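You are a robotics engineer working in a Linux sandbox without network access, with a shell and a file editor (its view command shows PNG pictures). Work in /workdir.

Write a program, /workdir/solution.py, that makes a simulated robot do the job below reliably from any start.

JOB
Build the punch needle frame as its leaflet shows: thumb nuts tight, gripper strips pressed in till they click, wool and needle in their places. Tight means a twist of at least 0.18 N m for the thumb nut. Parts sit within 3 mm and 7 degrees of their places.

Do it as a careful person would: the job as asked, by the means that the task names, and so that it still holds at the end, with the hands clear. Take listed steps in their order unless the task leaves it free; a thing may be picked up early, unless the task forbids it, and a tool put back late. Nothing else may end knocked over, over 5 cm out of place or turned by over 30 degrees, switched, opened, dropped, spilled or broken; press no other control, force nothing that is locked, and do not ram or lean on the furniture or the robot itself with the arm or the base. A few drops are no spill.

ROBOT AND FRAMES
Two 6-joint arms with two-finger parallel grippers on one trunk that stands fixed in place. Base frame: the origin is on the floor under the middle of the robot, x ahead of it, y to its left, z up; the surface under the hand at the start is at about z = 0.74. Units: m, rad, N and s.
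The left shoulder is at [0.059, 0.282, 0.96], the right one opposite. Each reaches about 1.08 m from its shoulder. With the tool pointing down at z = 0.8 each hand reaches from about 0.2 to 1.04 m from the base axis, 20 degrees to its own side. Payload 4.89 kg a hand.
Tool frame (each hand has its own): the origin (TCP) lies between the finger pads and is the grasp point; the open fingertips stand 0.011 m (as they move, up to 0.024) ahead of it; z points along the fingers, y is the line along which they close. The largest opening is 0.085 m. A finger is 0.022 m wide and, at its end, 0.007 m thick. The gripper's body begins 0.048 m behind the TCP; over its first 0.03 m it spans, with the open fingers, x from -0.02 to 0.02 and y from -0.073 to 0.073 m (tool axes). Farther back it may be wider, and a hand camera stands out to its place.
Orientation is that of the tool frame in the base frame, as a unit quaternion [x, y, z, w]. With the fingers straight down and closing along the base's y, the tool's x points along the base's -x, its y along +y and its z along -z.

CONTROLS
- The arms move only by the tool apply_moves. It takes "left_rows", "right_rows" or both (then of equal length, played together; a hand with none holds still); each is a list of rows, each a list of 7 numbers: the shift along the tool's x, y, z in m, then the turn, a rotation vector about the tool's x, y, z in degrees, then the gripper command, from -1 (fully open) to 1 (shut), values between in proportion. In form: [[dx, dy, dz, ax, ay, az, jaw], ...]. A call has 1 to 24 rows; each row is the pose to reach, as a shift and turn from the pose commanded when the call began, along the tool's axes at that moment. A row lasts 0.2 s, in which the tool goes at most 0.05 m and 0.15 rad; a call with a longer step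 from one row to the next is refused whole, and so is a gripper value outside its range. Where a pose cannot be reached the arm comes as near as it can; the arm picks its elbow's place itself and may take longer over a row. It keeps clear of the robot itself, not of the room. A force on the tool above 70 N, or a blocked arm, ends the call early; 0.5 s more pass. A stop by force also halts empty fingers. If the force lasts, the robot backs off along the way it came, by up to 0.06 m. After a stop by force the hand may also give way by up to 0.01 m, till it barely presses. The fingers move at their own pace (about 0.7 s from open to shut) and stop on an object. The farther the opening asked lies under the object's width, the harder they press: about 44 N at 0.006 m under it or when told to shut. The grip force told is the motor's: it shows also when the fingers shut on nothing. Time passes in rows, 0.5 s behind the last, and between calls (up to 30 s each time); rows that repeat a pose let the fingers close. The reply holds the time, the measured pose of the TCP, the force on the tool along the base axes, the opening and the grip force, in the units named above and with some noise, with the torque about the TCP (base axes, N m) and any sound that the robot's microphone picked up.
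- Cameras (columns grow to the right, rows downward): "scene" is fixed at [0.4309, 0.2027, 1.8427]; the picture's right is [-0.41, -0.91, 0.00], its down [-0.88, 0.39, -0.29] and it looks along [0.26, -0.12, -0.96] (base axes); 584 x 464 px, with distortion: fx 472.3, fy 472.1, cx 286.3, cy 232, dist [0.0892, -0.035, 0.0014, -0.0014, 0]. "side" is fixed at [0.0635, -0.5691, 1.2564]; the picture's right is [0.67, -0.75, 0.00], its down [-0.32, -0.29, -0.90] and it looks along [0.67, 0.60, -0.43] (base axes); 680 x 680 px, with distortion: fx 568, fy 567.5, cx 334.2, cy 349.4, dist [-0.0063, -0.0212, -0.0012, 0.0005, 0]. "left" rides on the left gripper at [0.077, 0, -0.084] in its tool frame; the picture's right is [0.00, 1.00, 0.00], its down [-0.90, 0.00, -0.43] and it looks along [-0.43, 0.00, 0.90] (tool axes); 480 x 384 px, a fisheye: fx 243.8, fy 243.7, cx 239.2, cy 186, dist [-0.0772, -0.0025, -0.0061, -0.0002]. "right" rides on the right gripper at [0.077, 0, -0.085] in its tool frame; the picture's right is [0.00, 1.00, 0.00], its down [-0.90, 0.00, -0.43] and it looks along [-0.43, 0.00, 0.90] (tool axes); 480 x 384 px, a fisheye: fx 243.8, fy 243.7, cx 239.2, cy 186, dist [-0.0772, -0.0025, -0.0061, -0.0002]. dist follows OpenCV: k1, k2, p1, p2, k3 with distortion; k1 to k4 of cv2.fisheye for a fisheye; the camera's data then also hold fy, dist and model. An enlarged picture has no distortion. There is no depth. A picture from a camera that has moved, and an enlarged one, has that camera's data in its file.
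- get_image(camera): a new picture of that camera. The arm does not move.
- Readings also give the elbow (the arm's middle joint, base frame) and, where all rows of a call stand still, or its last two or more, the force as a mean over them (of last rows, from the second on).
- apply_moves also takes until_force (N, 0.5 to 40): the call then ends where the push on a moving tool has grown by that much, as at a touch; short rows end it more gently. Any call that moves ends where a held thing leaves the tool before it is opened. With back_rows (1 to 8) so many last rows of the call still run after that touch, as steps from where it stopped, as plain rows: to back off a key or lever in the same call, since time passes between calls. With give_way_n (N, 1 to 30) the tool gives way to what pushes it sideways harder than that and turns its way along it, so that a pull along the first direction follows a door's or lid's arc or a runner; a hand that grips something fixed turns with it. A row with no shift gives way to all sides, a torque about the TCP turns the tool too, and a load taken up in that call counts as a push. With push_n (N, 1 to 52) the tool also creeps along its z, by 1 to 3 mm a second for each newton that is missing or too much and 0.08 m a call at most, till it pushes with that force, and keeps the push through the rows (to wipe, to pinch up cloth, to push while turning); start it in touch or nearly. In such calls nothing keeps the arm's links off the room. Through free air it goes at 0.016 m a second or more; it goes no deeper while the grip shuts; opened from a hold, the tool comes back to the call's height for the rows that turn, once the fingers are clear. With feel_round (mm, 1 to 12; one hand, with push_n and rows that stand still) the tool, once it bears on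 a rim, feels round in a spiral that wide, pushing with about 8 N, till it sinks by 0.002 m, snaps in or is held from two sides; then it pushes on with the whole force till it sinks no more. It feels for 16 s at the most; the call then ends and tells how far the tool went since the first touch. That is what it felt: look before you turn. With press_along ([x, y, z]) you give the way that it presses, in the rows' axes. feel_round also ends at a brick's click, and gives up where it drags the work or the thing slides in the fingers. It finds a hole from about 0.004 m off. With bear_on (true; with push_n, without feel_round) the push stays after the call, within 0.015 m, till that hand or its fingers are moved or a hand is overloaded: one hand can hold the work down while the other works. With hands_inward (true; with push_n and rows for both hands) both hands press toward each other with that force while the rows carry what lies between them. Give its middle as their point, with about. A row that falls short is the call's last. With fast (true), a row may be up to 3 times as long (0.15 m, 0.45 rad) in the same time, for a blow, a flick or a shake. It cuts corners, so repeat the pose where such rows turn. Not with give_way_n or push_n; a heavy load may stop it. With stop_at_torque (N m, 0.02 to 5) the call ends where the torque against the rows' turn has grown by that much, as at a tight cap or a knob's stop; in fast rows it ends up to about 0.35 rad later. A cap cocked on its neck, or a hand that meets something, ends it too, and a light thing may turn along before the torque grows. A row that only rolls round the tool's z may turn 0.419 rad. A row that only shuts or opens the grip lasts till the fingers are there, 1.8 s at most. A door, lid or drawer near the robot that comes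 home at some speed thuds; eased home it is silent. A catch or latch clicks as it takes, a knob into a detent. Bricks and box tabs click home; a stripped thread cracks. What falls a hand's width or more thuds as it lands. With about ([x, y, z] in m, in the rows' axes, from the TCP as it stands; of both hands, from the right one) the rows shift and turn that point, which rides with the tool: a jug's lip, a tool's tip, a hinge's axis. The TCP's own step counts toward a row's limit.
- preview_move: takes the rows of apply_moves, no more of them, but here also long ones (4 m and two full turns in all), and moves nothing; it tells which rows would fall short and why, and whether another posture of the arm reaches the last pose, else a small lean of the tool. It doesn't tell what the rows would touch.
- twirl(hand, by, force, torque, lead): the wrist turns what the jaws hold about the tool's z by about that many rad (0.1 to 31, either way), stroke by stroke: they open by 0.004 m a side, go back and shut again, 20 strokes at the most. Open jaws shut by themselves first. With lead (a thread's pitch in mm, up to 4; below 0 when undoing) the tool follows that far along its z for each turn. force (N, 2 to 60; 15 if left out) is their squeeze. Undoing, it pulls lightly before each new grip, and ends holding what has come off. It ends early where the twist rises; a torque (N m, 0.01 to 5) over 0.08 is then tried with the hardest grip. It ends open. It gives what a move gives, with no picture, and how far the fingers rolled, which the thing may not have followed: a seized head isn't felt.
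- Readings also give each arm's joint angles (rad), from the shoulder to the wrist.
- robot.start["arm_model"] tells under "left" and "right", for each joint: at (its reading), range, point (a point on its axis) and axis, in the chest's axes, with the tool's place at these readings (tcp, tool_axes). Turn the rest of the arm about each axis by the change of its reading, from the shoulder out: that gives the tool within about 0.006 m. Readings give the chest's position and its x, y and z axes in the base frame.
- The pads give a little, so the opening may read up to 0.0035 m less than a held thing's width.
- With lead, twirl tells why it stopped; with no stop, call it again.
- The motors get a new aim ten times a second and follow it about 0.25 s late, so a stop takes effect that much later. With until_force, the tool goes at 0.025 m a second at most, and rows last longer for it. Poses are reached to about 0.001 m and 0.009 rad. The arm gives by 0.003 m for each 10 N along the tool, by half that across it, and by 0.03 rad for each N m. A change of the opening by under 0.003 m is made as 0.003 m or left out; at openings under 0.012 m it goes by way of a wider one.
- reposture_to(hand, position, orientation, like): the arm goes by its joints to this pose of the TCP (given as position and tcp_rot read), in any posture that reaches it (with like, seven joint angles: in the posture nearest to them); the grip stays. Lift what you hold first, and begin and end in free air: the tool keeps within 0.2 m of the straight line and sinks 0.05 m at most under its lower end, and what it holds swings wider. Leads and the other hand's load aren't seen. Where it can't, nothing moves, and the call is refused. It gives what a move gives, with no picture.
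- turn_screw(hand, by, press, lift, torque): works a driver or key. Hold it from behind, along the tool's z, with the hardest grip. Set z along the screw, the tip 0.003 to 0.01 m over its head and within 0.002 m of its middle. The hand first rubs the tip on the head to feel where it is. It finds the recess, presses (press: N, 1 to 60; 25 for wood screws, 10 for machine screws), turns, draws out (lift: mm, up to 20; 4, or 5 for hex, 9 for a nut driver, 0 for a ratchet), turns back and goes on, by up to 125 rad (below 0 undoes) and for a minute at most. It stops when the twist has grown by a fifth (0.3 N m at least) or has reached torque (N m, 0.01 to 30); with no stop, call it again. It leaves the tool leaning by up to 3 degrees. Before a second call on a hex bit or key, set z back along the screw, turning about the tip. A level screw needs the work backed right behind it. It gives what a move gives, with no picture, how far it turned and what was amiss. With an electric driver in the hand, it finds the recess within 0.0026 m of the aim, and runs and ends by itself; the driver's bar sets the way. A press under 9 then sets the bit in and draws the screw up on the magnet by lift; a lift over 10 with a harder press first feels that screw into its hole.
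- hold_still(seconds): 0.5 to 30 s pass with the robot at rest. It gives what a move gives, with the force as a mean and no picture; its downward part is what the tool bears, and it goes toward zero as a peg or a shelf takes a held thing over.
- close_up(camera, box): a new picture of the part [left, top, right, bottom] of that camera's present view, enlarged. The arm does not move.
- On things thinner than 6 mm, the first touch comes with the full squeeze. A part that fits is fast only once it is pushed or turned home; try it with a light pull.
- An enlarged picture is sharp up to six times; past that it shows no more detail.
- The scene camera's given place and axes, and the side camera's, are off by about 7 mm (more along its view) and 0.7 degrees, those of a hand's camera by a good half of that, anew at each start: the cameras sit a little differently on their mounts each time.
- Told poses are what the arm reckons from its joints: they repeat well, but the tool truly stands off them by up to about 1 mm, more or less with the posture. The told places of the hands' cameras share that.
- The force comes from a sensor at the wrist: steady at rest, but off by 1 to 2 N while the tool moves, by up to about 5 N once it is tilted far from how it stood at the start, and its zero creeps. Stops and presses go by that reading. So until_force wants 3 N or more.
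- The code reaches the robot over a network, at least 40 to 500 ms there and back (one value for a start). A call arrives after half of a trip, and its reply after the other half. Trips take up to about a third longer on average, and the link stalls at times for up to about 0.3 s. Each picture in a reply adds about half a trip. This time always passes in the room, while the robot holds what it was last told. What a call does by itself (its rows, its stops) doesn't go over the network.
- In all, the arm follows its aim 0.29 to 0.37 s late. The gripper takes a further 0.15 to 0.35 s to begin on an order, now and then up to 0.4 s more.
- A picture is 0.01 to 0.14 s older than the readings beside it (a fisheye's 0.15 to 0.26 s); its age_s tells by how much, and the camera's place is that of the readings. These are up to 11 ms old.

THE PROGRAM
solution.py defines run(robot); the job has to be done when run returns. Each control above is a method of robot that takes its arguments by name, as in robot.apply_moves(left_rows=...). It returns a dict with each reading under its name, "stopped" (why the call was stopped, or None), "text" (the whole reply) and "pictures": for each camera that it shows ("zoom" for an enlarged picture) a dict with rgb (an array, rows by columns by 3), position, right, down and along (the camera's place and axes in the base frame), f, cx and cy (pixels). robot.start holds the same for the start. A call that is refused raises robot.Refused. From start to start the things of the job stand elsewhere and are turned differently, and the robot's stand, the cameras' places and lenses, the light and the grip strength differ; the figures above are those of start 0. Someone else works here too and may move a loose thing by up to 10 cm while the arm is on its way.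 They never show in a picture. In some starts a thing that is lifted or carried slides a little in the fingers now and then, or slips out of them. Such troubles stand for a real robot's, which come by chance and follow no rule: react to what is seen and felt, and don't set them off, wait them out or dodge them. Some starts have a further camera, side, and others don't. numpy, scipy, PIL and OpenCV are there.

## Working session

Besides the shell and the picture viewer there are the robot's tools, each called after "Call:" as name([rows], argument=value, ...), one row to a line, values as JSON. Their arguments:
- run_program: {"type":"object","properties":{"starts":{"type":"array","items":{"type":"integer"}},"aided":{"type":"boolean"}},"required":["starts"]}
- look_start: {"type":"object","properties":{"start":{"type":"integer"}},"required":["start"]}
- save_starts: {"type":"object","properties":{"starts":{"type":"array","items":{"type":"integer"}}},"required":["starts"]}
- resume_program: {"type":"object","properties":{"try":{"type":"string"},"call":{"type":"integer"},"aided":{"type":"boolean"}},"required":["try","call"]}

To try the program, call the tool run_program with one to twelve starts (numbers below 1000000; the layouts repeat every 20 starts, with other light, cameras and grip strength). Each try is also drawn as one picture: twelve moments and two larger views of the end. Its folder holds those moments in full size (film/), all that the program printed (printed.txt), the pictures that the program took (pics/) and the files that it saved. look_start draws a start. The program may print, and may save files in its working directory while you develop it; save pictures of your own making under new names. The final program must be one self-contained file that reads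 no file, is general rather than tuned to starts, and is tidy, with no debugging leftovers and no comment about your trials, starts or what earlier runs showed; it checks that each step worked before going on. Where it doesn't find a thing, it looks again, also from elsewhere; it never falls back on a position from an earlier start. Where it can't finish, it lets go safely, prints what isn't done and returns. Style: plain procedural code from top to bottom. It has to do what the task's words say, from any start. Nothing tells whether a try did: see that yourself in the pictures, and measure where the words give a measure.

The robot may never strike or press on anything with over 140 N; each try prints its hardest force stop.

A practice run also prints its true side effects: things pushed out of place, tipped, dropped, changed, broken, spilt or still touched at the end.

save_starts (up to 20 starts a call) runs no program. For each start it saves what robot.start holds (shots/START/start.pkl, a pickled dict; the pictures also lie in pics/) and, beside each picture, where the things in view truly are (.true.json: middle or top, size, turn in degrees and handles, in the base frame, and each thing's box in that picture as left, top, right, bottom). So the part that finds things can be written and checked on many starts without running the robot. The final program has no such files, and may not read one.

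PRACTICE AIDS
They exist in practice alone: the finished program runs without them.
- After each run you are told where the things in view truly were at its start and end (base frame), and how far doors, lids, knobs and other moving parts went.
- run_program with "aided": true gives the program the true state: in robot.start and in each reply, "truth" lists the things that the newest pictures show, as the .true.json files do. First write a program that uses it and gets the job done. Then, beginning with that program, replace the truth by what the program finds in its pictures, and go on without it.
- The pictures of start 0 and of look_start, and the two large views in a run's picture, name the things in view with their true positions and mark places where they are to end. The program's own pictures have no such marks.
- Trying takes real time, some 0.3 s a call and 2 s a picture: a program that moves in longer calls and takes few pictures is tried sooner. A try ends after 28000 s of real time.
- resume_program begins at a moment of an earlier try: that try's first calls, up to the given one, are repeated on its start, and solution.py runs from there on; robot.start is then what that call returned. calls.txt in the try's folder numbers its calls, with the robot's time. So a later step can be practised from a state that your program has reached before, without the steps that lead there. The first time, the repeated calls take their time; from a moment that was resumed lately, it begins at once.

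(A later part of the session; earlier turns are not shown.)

View /workdir/runs/028_start114/film.png

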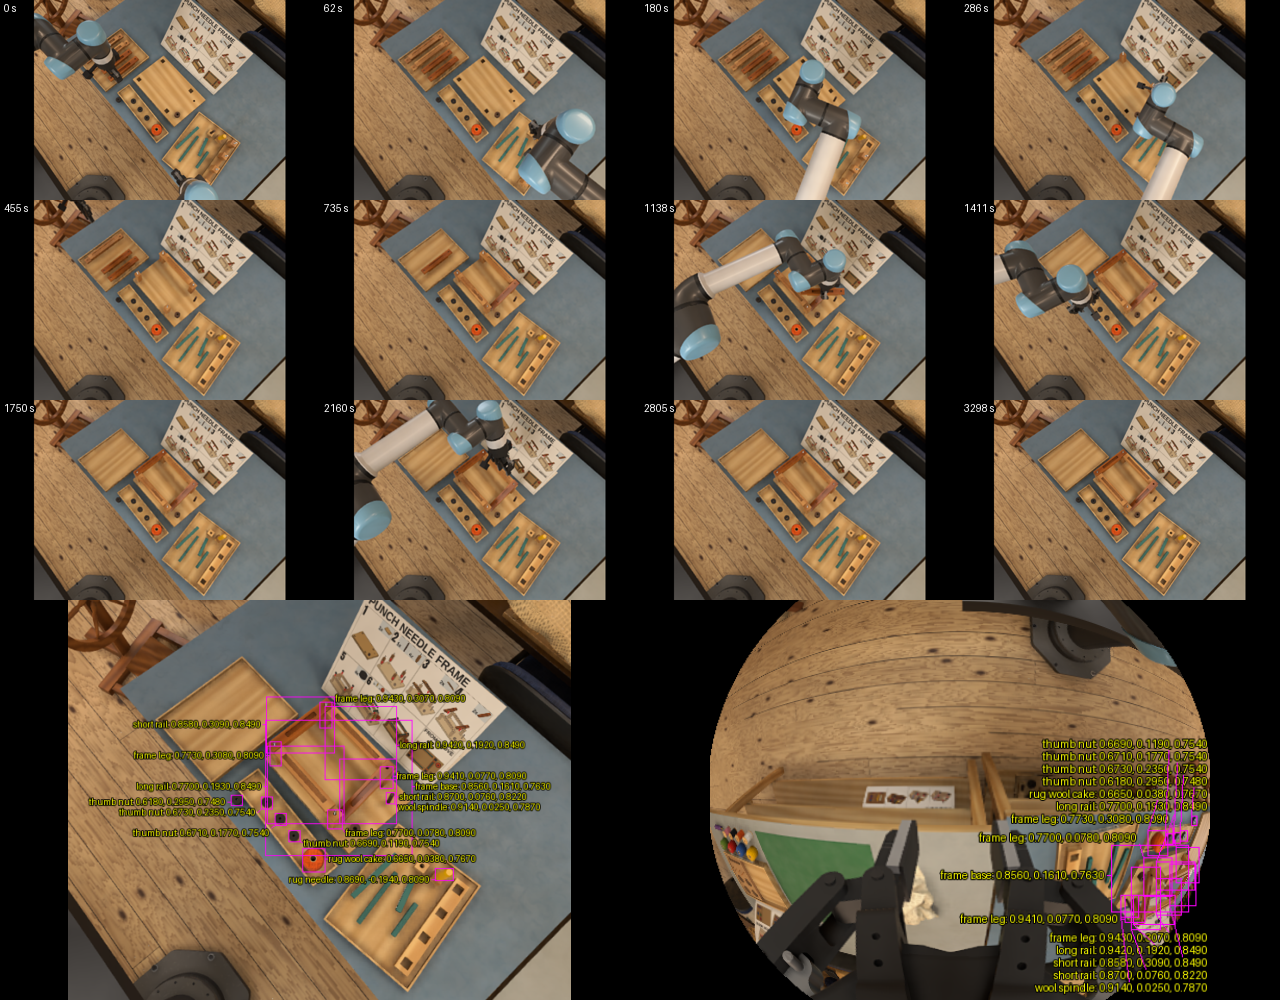

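```bash
cd /workdir && wc -l src/*.py && cat src/p4_job.py
```

```text
  351 src/p0_shapes.py
  262 src/p1_arm.py
  573 src/p2_see.py
  252 src/p3_plan.py
  554 src/p4_job.py
 1992 total
# ---------------------------------------------------------------- handling

def close_on(hand, thing, grasp, width):
    """Shuts the fingers on a thing and checks that they hold it."""
    squeeze = 0.0045 if thing["name"] == "wool" else 0.007
    opening = set_jaws(hand, width - squeeze)
    if abs(opening - width) > 0.0038 or readings[hand + "_grip_force"] < 3:
        set_jaws(hand, width + 0.012)
        raise Setback(f"the fingers missed the {thing['name']}")
    thing.update(hand=hand, grip=inv(grasp), width=width, seat=None, stray=False)


def check_grip(hand, thing, in_view=True):
    """Measures how a thing sits in the hand, which it may have slid or swung in. One that need not be
    in view is taken to sit as before, unless it shows."""
    pads = tool[hand] @ pose((0, 0, 0.012))
    before, hull = thing["pose"], put(thing["pose"], thing["kind"]["hull"])
    picture = snap(hand, hull[norm(hull - pads[:3, 3], axis=1) < 0.11], 0.012)
    if measure([picture], thing, HELD, pads) < (0.35 if in_view else 0.55):
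        thing["pose"] = before
        if in_view:
            raise Setback(f"the {thing['name']} does not show in the hand")
    thing["grip"] = inv(tool[hand]) @ thing["pose"]


def take_hold(thing, way):
    """Takes a last look, comes down over the thing by feel and grips it."""
    hand, grasp = way["hand"], way["grasp"]
    thing["pose"] = thing["origin"] = way["twin"]
    set_jaws(hand, way["opening"])
    travel(hand, viewpoint(hand, middle_of(thing), 0.19 + 0.3 * thing["kind"]["size"], thing["pose"] @ grasp))
    leeway = (0.003, 0.003, 0.0007, 0.002, 0.002, 0.02 if thing["kind"]["folds"] < 5 else 1e-4)
    try:
        if settle([picture_of(hand, thing)], thing, leeway, (0.003, 0.003, 0, 0, 0, 0), 4) < GOOD:
            raise Setback(f"the {thing['name']} has been moved")
        above = shifted(thing["pose"] @ grasp, 0.045 * UP)
        travel(hand, above)
        trim(hand, above)
        if feel(hand, -0.045 * UP) > 0.002:
            raise Setback(f"the fingers met something on their way to the {thing['name']}")
        close_on(hand, thing, grasp, way["width"])
    except Setback:
        lose(thing)
        raise


def drag(hand, on_top, shift, force):
    """Slides what lies under the shut fingertips at that pose."""
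    set_jaws(hand, 0)
    travel(hand, shifted(on_top, 0.03 * UP))
    trim(hand, shifted(on_top, 0.03 * UP))
    touched = 0.001 < feel(hand, -0.04 * UP, 4) < 0.014
    if touched:
        press(hand, force, 4.6, shift)
    follow(hand, slide(aim[hand], shifted(aim[hand], 0.03 * UP), 0.01))
    if not touched:
        raise Setback("the fingertips did not find what they were to slide")


def make_room(thing):
    """Slides a thing to where the fingers can get around it, or else a tray away from it."""
    way = plan_slide(thing)
    if way:
        drag(*way, 7)
        return move(thing, shifted(thing["pose"], way[2]))
    for holder in named("wide tray", "narrow tray"):
        way = plan_room(thing, holder)
        if way:
            holder["trouble"] += 1
            drag(*way, 22)
            return check_trays()
    raise Setback(f"there is no way to take the {thing['name']}")


def trim(hand, target, about=None):
    """Takes out most of what the arm has missed of a target pose, caring most for the point about."""
    about = target[:3, 3] if about is None else about
    for turning in (True, False):
        turn = turn_of(target @ inv(tool[hand]))
        turn *= turning * np.interp(norm(turn), (0.004, 0.0041, 0.008, 0.02), (0, 0.4, 0.4, 0.9))
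        missed = about - put(tool[hand] @ inv(target), about)
        if norm(missed) > 0.0004 or turn.any():
            missed *= np.interp(norm(missed), (0.0006, 0.0015), (0.6, 1))
            follow(hand, [shifted(turned(aim[hand], turn, about), missed)])


def let_go(hand, opening, away):
    """Opens the fingers and moves the hand away."""
    thing = held_by(hand)
    if thing:
        thing["hand"] = None
    set_jaws(hand, opening)
    follow(hand, slide(aim[hand], shifted(aim[hand], away), 0.012))


def pass_over(giver, thing, grasp, width):
    """Passes a thing to the other hand, which takes it with that grasp."""
    taker, first, first_width = OTHER[giver], inv(thing["grip"]), thing["width"]
    T = meeting(giver, thing, first, grasp)
    if T is None:
        raise Setback("the hands cannot meet")
    travel(giver, T @ first)
    check_grip(giver, thing)
    set_jaws(taker, width + 0.012)
    target = thing["pose"] @ grasp
    travel(taker, target @ pose((0, 0, -0.06)), alone=False)
    trim(taker, target @ pose((0, 0, -0.06)))
    try:
        if feel(taker, 0.06 * target[:3, 2]) > 0.002:
            raise Setback("the hands met too early")
        close_on(taker, thing, grasp, width)
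    except Setback:
        follow(taker, slide(aim[taker], aim[taker] @ pose((0, 0, -0.06)), 0.012))
        raise
    let_go(giver, first_width + 0.012, -0.06 * aim[giver][:3, 2])
    park(giver)
    check_grip(taker, thing)


def check_base(hand, pictures):
    """Measures the base anew; if it is not where it was, looks for it from farther off."""
    base = named("base")[0]
    before = base["pose"] = flat(*base["pose"][:2, 3], TABLE + 0.024, turn_of(base["pose"])[2])
    if settle(pictures, base, (0.002, 0.002, 0.0007, 0.001, 0.001, 0.01), (0.004, 0.004, 0, 0, 0, 0.02), 2) > GOOD:
        return True
    move(base, before)
    relocate(look(hand, before[:3, 3], 0.45, 0.28), base)
    return False


HOSTS = {"nut": "leg", "wool": "spindle", "long strip": "long rail", "short strip": "short rail"}
ANCHORS = {"leg": [(0, 0, 0.126)], "spindle": [(0, 0, 0.085)],
           "long rail": [(-0.07, 0, 0.02), (0.07, 0, 0.02)], "short rail": [(-0.04, 0, 0.02), (0.04, 0, 0.02)]}


def hosts_of(name, ideal):
    """The mounted parts that a part at this place of the base goes onto."""
    return [t for t in named(HOSTS.get(name)) if t["seat"] is not None
            and (np.abs((inv(ideal) @ t["ideal"])[:2, 3]) < [KINDS[name]["size"] / 2, 0.015]).all()]


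def goal_of(name, ideal):
    """Where a part is to be set down: over its place on the base, following the parts that it goes onto."""
    hosts = hosts_of(name, ideal)
    if hosts:
        planned, found = (np.vstack([put(t[key], ANCHORS[t["name"]]) for t in hosts]) for key in ("ideal", "seat"))
        (ax, ay, _), (bx, by, _) = planned[-1] - planned[0], found[-1] - found[0]
        turn = np.arctan2(ax * by - ay * bx, ax * bx + ay * by) * UP
        ideal = shifted(turned(ideal, turn, planned.mean(0)), (found - planned).mean(0) * [1, 1, 0])
    return shifted(named("base")[0]["pose"] @ ideal, PROUD.get(name, 0) * UP)


def check_host(hand, host):
    """Measures a mounted part that another is to go onto; of a leg, the tip of its stud. False if it is not clear."""
    seen = dict(host, kind=KINDS["stud"]) if host["name"] == "leg" else dict(host)
    picture = picture_of(hand, seen, 0.01 if host["name"] == "leg" else 0.02)
    forget(host)
    if host["name"] == "leg":
        score = settle([picture], seen, SWAYING, (0.002, 0.002, 0, 0, 0, 0), 30, enough=0.9)
    else:
        score = refit([picture], seen, (0.0005, 0.0005, 0.0002, 0.003, 0.003, 0.005), 0.0015)
    things.append(host)
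    if score > GOOD:
        host.update(pose=seen["pose"], seat=inv(named("base")[0]["pose"]) @ seen["pose"])
    return score > CLEAR


def take_aim(hand, thing, ideal):
    """From above a place on the base: measures the held thing, the base and the parts there.
    False if the hand had to go away to find the base."""
    check_grip(hand, thing)
    picture = snap(hand, put(named("base")[0]["pose"] @ ideal, grid((-0.14, 0.14), (-0.14, 0.14), [0])), 0)
    if not check_base(hand, [picture]):
        return False
    for host in hosts_of(thing["name"], ideal):
        if not check_host(hand, host) and thing["name"] == "nut":
            out_of_the_way = shifted(aim[hand], -0.025 * unit(aim[hand][:3, 0] * [1, 1, 0]))
            if posture(hand, out_of_the_way[None])[0] > 0:
                travel(hand, out_of_the_way)
                check_host(hand, host)
    return True


def still_to_go(thing, goal):
    """How far a thing is above the goal, where it is most so."""
    return (put(thing["pose"], thing["kind"]["hull"]) - put(goal, thing["kind"]["hull"]))[:, 2].max()


def work_in(hand, thing, goal):
    """Feels round for the hole under a light push, and pushes on, as long as that gains ground."""
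    before = np.inf
    while not clicked(thing):
        check_grip(hand, thing, in_view=False)
        if not 0.0025 < still_to_go(thing, goal) < before - 0.002:
            break
        before = still_to_go(thing, goal)
        press(hand, 10, 1, feel_round=3)
        feel(hand, -max(still_to_go(thing, goal) + 0.004, 0.001) * UP)


def tap_on(hand, nut, goal, spread):
    """Taps a nut on the tip of its stud, each time where it is likeliest to fit, until it slips on to the thread.
    The heights at which it touches tell how far it was misjudged along the line of sight."""
    sight, first = middle_of(nut) - (tool[hand] @ LENS)[:3, 3], (nut["pose"] - goal)[2, 3]
    sight = sight / sight[2]
    likeliest = np.clip(sight * (first - 0.0075), -0.002, 0.002) * [1, 1, 0]
    spots = grid(*[np.arange(-25, 26) * 0.0002] * 2, [0])
    odds = np.exp(-0.5 * (norm(spots - likeliest, axis=1) / spread) ** 2)
    for _ in range(16):
        *missed, height = (nut["pose"] - goal)[:3, 3]
        if height < max(0.0025, first - 0.0055):
            nut["pose"] = shifted(nut["pose"], sight * (0.0005 - height))
            nut["grip"] = inv(tool[hand]) @ nut["pose"]
            return
        odds *= 1 - 0.9 * np.exp(-0.5 * (norm(spots[:, :2] - missed, axis=1) / 0.0006) ** 2)
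        lifted = shifted(aim[hand], 0.0025 * UP)
        follow(hand, [lifted, shifted(lifted, spots[odds.argmax()] - [*missed, 0])])
        feel(hand, -(height + 0.008) * UP)


def lower(hand, thing, goal, depth):
    """Lowers a held thing into or onto the goal by feel. Returns the opening to let go with,
    and whether the thing was felt to go all the way."""
    ideal = inv(named("base")[0]["pose"]) @ goal if thing["ideal"] is None else thing["ideal"]
    onto_stud = thing["name"] == "nut" and depth == DEPTHS["nut"]
    for attempt, aside in enumerate((0, 0) if onto_stud else (0, 0.002, -0.002, 0.004, -0.004), 1):
        as_held = [np.array([inv(thing["grip"])]), [thing["width"]], None]
        costs, choices = rate_grasps(hand, thing, goal, hover(depth), as_held)
        if costs[0] == np.inf:
            raise Setback(f"the {thing['name']} cannot be put there as it is held")
        goal, opening = choices[0]
        ideal = min(twins(thing, ideal), key=lambda T: apart(named("base")[0]["pose"] @ T, goal)[1])
        travel(hand, shifted(goal, hover(depth) * UP) @ inv(thing["grip"]))
        if floor_at(goal[None, :3, 3])[0] > TABLE + 0.02:
            found = take_aim(hand, thing, ideal)
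            goal = goal_of(thing["name"], ideal)
            if not found:
                continue
        entry = shifted(goal, (depth + 0.004) * UP + aside * unit(aim[hand][:3, 0] * [1, 1, 0])) @ inv(thing["grip"])
        follow(hand, slide(aim[hand], entry, 0.008))
        trim(hand, entry, goal[:3, 3])
        feel(hand, -(depth + 0.01) * UP)
        if onto_stud:
            tap_on(hand, thing, goal, 0.0012 * attempt)
        else:
            work_in(hand, thing, goal)
        left = still_to_go(thing, goal)
        if clicked(thing) or left < depth / 2 or not rise(hand, depth + 0.012 - (thing["pose"] - goal)[2, 3]):
            return opening, abs(left) < 0.0025
    raise Setback(f"the {thing['name']} does not go in")


def misplacement(thing, ideal):
    """How far a thing is from its place on the base: at its middle, in height at its ends, and in angle."""
    place, kind = named("base")[0]["pose"] @ ideal, thing["kind"]
    place = min(twins(thing, place), key=lambda T: apart(thing["pose"], T)[1])
    askew = apart(thing["pose"], place)[1] if kind["folds"] < 5 else np.arccos(np.clip(thing["pose"][2, 2], -1, 1))
    height = np.abs(put(thing["pose"], kind["hull"]) - put(place, kind["hull"]))[:, 2].max()
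    return norm((middle_of(thing) - put(place, kind["middle"]))[:2]), height, askew


def confirm(hand, thing, felt):
    """Looks whether a part that was let go sits in its place; more sharply unless it was felt to."""
    pictures = two_views(hand, thing, 0.07)
    if not check_base(hand, pictures):
        raise Setback("the base did not show where it was")
    thing["pose"] = shifted(goal_of(thing["name"], thing["ideal"]), -PROUD.get(thing["name"], 0) * UP)
    score = measure(pictures, thing, LYING[:1 if felt else None])
    off, high, askew = misplacement(thing, thing["ideal"])
    if score < GOOD or off > 0.0045 or high > 0.0026 or askew > 0.1:
        raise Setback(f"the {thing['name']} does not sit in its place")


def count_in(thing):
    """Counts a part as mounted; a rail keeps the place that it was seen to have."""
    base, ideal = named("base")[0], thing["ideal"]
    seen = inv(base["pose"]) @ thing["pose"]
    thing["seat"] = flat(*seen[:2, 3], ideal[2, 3], turn_of(seen)[2]) if "rail" in thing["name"] else ideal
    move(base, base["pose"])


def carry(thing, way):
    """Carries a thing as planned and lowers it; returns the hand that holds it, and what lower returns."""
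    take_hold(thing, way)
    if not rise(way["hand"], 0.05):
        let_go(way["hand"], way["opening"], 0.04 * UP)
        raise Setback(f"the {thing['name']} is stuck")
    check_grip(way["hand"], thing)
    if way["second"]:
        pass_over(way["hand"], thing, *way["second"])
    return thing["hand"], *lower(thing["hand"], thing, way["goal"], way["depth"])


def set_down(hand, thing):
    """Puts a held thing back, or on a free place; failing that, sets it down there just as it is held."""
    thing["ideal"], places = None, list(itertools.islice(resting_places(thing), 8))
    for place, depth in [(thing["origin"], max(DEPTHS[thing["name"]], SETTING_DOWN)), *places]:
        with suppress(Setback):
            if held_by(hand):
                return let_go(hand, lower(hand, thing, place, depth)[0], 0.04 * UP)
    for place, _ in places[::-1]:
        with suppress(Setback):
            if held_by(hand):
                travel(hand, shifted(aim[hand], place[:3, 3] + 0.1 * UP - middle_of(thing)))
                break
    if held_by(hand):
        feel(hand, (TABLE - middle_of(thing)[2]) * UP)
        lose(thing)
        let_go(hand, thing["width"] + 0.012, 0.03 * UP)


def regroup():
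    """After a setback: lifts the hands, sees whether the base or a tray has moved, and empties the hands."""
    for hand in HANDS:
        with suppress(Setback):
            if tool[hand][2, 3] < 0.89:
                rise(hand, 0.91 - tool[hand][2, 3])
    with suppress(Setback):
        hand = "right" if held_by("left") else "left"
        check_base(hand, [look(hand, named("base")[0]["pose"][:3, 3], 0.42, 0.22)])
    check_trays()
    for hand in HANDS:
        if held_by(hand):
            with suppress(Setback):
                set_down(hand, held_by(hand))


PITCH = 0.001
FLAT = np.pi / 6  # from one flat of a nut to the next
TWIST = 0.3  # N m; a nut counts as tight from 0.18 on


def swing(hand, nut, to_sink):
    """How far back and how far on (clockwise from above) the hand can swing about a nut's axis."""
    packed, balls = obstacles(nut), gripper_balls(nut["width"] + 0.008)
    ends = []
    for way in (-1, 1):
        angles = way * np.arange(37) * np.pi / 36
        poses = np.array([shifted(turned(aim[hand], -a * UP, middle_of(nut)), -to_sink * UP) for a in angles])
        spare, roll, _, joints = posture(hand, poses)
        free = (spare > 0) & (np.abs(np.diff(roll, prepend=roll[0])) < 1) & (arm_clearance(packed, joints) > 0.01)
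        free &= [clearance(packed, T, balls, 0.001) > 0 for T in poses]
        ends.append(angles[max(np.argmin(np.r_[free, False]) - 1, 0)])
    return ends


def load_on(hand, point):
    """The upward force on a hand, and the torque about the upright through a point."""
    force, torque = readings[hand + "_contact_force"], readings[hand + "_wrist_torque"]
    return np.array([force[2], torque[2] + np.cross(tool[hand][:3, 3] - point, force)[2]])


def tighten(hand, nut):
    """Turns a held nut down its stud stroke by stroke, at last step by step until the twist is well over what is asked.
    The hand follows the nut down, but keeps its fingertips off the rail, where they would rub."""
    start, axis, seat = aim[hand], middle_of(nut), named("base")[0]["pose"] @ nut["ideal"]
    fingertips = put(start, gripper_balls(nut["width"])[:, :3])[:, 2].min() - 0.0008
    to_sink = min(max(nut["pose"][2, 3], seat[2, 3]), fingertips - 0.003) - seat[2, 3]
    back, on = swing(hand, nut, to_sink)
    nut["hand"], angle, turns, snug = None, 0.0, 0.0, False

    def at(a):
        return shifted(turned(start, -a * UP, axis), -min(turns * PITCH, to_sink) * UP)

    while turns < 12 and on - back > FLAT:
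        flats = int((angle - max(back, min(on, np.pi / 2) - np.pi)) / FLAT + 1e-6)
        jaws[hand] = nut["width"] + 0.008
        follow(hand, [aim[hand]] + [at(a) for a in np.linspace(angle, angle - flats * FLAT, 4 * flats + 1)])
        angle, idle = angle - flats * FLAT, load_on(hand, axis)
        jaws[hand] = nut["width"] - 0.007
        if snug:
            for angle in np.arange(angle, min(on, angle + 1), 0.07):
                follow(hand, [at(angle)])
                push, twist = load_on(hand, axis) - idle
                if twist > TWIST and push < 8 and holds(hand, nut):
                    nut["pose"] = shifted(nut["pose"], -to_sink * UP)
                    return
            turns, snug = turns + 0.15, False
            continue
        end = min(on, angle + np.pi)
        poses = [aim[hand]] + [at(a) for a in np.linspace(angle, end, int((end - angle) / 0.144) + 2)[1:]]
        stopped = steer(hand, poses, stop_at_torque=0.14)
        aim[hand], snug = tool[hand] if stopped else poses[-1], bool(stopped)
        swung = (1 - turn_of(aim[hand] @ inv(at(angle)))[2]) % (2 * np.pi) - 1
        angle, turns = angle + swung, turns + max(swung / (2 * np.pi), 0.1)
        if not holds(hand, nut) or stopped and "torque" not in stopped:
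            break
    let_go(hand, nut["width"] + 0.012, 0.04 * UP)
    raise Setback("the nut does not draw tight")


def click_in(strip):
    """Presses on a strip with the shut fingers, harder and harder, until it is heard to click."""
    for along in (0, 0.3, -0.3):
        way = not clicked(strip) and finger_on(strip, alongs=[along], asides=[0])
        if not way:
            continue
        hand, above = way[0], shifted(way[1], 0.022 * UP)
        set_jaws(hand, 0)
        travel(hand, above)
        trim(hand, above)
        sits = abs(feel(hand, -0.026 * UP) - 0.0055) < 0.0035
        for force in (22, 36, 50):
            if sits and not clicked(strip):
                press(hand, force, 2)
        follow(hand, slide(aim[hand], shifted(aim[hand], 0.03 * UP), 0.01))
        if not sits:
            break
    if not clicked(strip):
        raise Setback(f"the {strip['name']} does not click in")


# ---------------------------------------------------------------- the job

# The leaflet's steps, each with its parts and their poses on the base; within a step the order is free.
STEPS = [[("spindle", flat(0.135, 0.06, -0.019))] + [("leg", flat(x, y, -0.018)) for x, y in np.array(CORNERS) / 1000],
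         [("long rail", flat(-0.032, y, 0.0745)) for y in (0.085, -0.085)],
         [("short rail", flat(x, 0, 0.0745, np.pi / 2)) for x in (0.083, -0.147)],
         [("nut", flat(x, y, 0.0945)) for x, y in np.array(CORNERS) / 1000],
         [("long strip", flat(-0.032, y, 0.0885)) for y in (0.085, -0.085)]
         + [("short strip", flat(x, 0, 0.0885, np.pi / 2)) for x in (-0.147, 0.083)]
         + [("wool", flat(0.135, 0.06, 0)), ("needle", flat(0.135, -0.06, -0.014))]]
TRIES = 10


def find_again(part, goal):
    """Looks for a lost part where it came from or was to go, if it was lost there, and else nearby."""
    for T in (part["origin"], goal):
        if part["hand"] and norm((T - part["pose"])[:2, 3]) < 0.02 and examine(add(part["name"], T)):
            return things[-1]
    return hunt(part["name"], middle_of(part), False)


def choose(name, goal):
    """Finds and measures a loose part for the goal: one that was lost or is under way, else the nearest
    that gave least trouble."""
    def rank(thing):
        distance = norm(middle_of(thing)[:2] - goal[:2, 3])
        return distance > 0.01, thing["trouble"], distance

    while lost:
        part = lost.pop()
        found = find_again(part, goal)
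        if found and part["stray"] and norm(middle_of(found) - middle_of(part)) < 0.01:
            found["trouble"] = part["trouble"]
        elif found and found["name"] == name:
            return found
    for thing in sorted([t for t in named(name) if t["seat"] is None], key=rank):
        thing["trouble"] += 1
        in_doubt = thing["stray"] and thing["trouble"] == 2
        found = in_doubt and hunt(name, middle_of(thing), True) or examine(thing)
        if not found:
            check_trays()
            found = hunt(name, middle_of(thing), False)
        if found:
            return found
    found = hunt(name, goal[:3, 3], True) or examine(add(name, goal))
    if not found:
        raise Setback(f"no {name} was found")
    return found


def bring_nearer(thing, way):
    """Takes a thing that cannot go straight to its place to a resting place, or else slides it."""
    thing["ideal"] = None
    if way:
        hand, opening, _ = carry(thing, way)
        let_go(hand, opening, 0.04 * UP)
    else:
        make_room(thing)
    thing["trouble"] = -1


def advance(name, ideal):
    """Brings one such part a step nearer to its place on the base; True once it is there."""
    goal = goal_of(name, ideal)
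    thing = choose(name, goal)
    off, high, askew = misplacement(thing, ideal)
    hand, opening, felt, thing["ideal"] = nearer_hand(goal[:3, 3]), None, False, ideal
    if (off > 0.004 or high > PROUD.get(name, 0) + 0.002 or askew > 0.1) and not (clicked(thing) and off < 0.01):
        way = plan(thing, goal)
        if not way or way["goal"] is not goal:
            bring_nearer(thing, way)
            return False
        hand, opening, felt = carry(thing, way)
    elif name == "nut":
        way = route(thing, thing["pose"], 0)
        if not way:
            raise Setback("there is no way to turn the nut")
        take_hold(thing, way)
        hand, opening = way["hand"], way["opening"]
    if name == "nut":
        tighten(hand, thing)
    if opening:
        let_go(hand, opening, (0.07 if name == "wool" else 0.04) * UP)
    thing["ideal"] = min(twins(thing, ideal), key=lambda T: apart(named("base")[0]["pose"] @ T, thing["pose"])[1])
    if "strip" in name:
        click_in(thing)
    else:
        confirm(hand, thing, felt)
    count_in(thing)
    return True


def missing(parts):
    """Those of the parts that are not mounted yet."""
    return [(name, ideal) for name, ideal in parts
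            if not any(t["seat"] is not None and apart(t["ideal"], ideal)[0] < 0.003 for t in named(name))]


def do_step(parts):
    """Mounts the parts of a step, coming back later to one that gives trouble."""
    queue = [(name, ideal, 1) for name, ideal in missing(parts)]
    while queue:
        name, ideal, tries = queue.pop(0)
        try:
            if advance(name, ideal):
                continue
            turn = 0
        except (Setback, ValueError) as setback:
            print(f"Setback: {setback}.")
            regroup()
            turn = len(queue) if tries > 2 else 0
        if tries < TRIES:
            queue.insert(turn, (name, ideal, tries + 1))


def prepare(robot):
    """Clears the view, and finds the base, the trays and the parts."""
    link.update(robot=robot, cameras=robot.start["pictures"])
    note(robot.start)
    for hand in HANDS:
        aim[hand], jaws[hand] = tool[hand], readings[hand + "_opening"]
    for hand in HANDS:
        park(hand)
        set_jaws(hand, 0.02)
    survey(find_base())


def run(robot):
    """Builds the frame step by step, and tells what is left undone."""
    try:
        prepare(robot)
        for parts in STEPS:
            do_step(parts)
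            if missing(parts):
                break
    except Setback as setback:
        print(f"Giving up: {setback}.")
    for hand in HANDS:
        with suppress(Setback):
            park(hand)
    left = [name for parts in STEPS for name, _ in missing(parts)]
    print("Not mounted: " + ", ".join(left) + "." if left else "The frame is built.")
```

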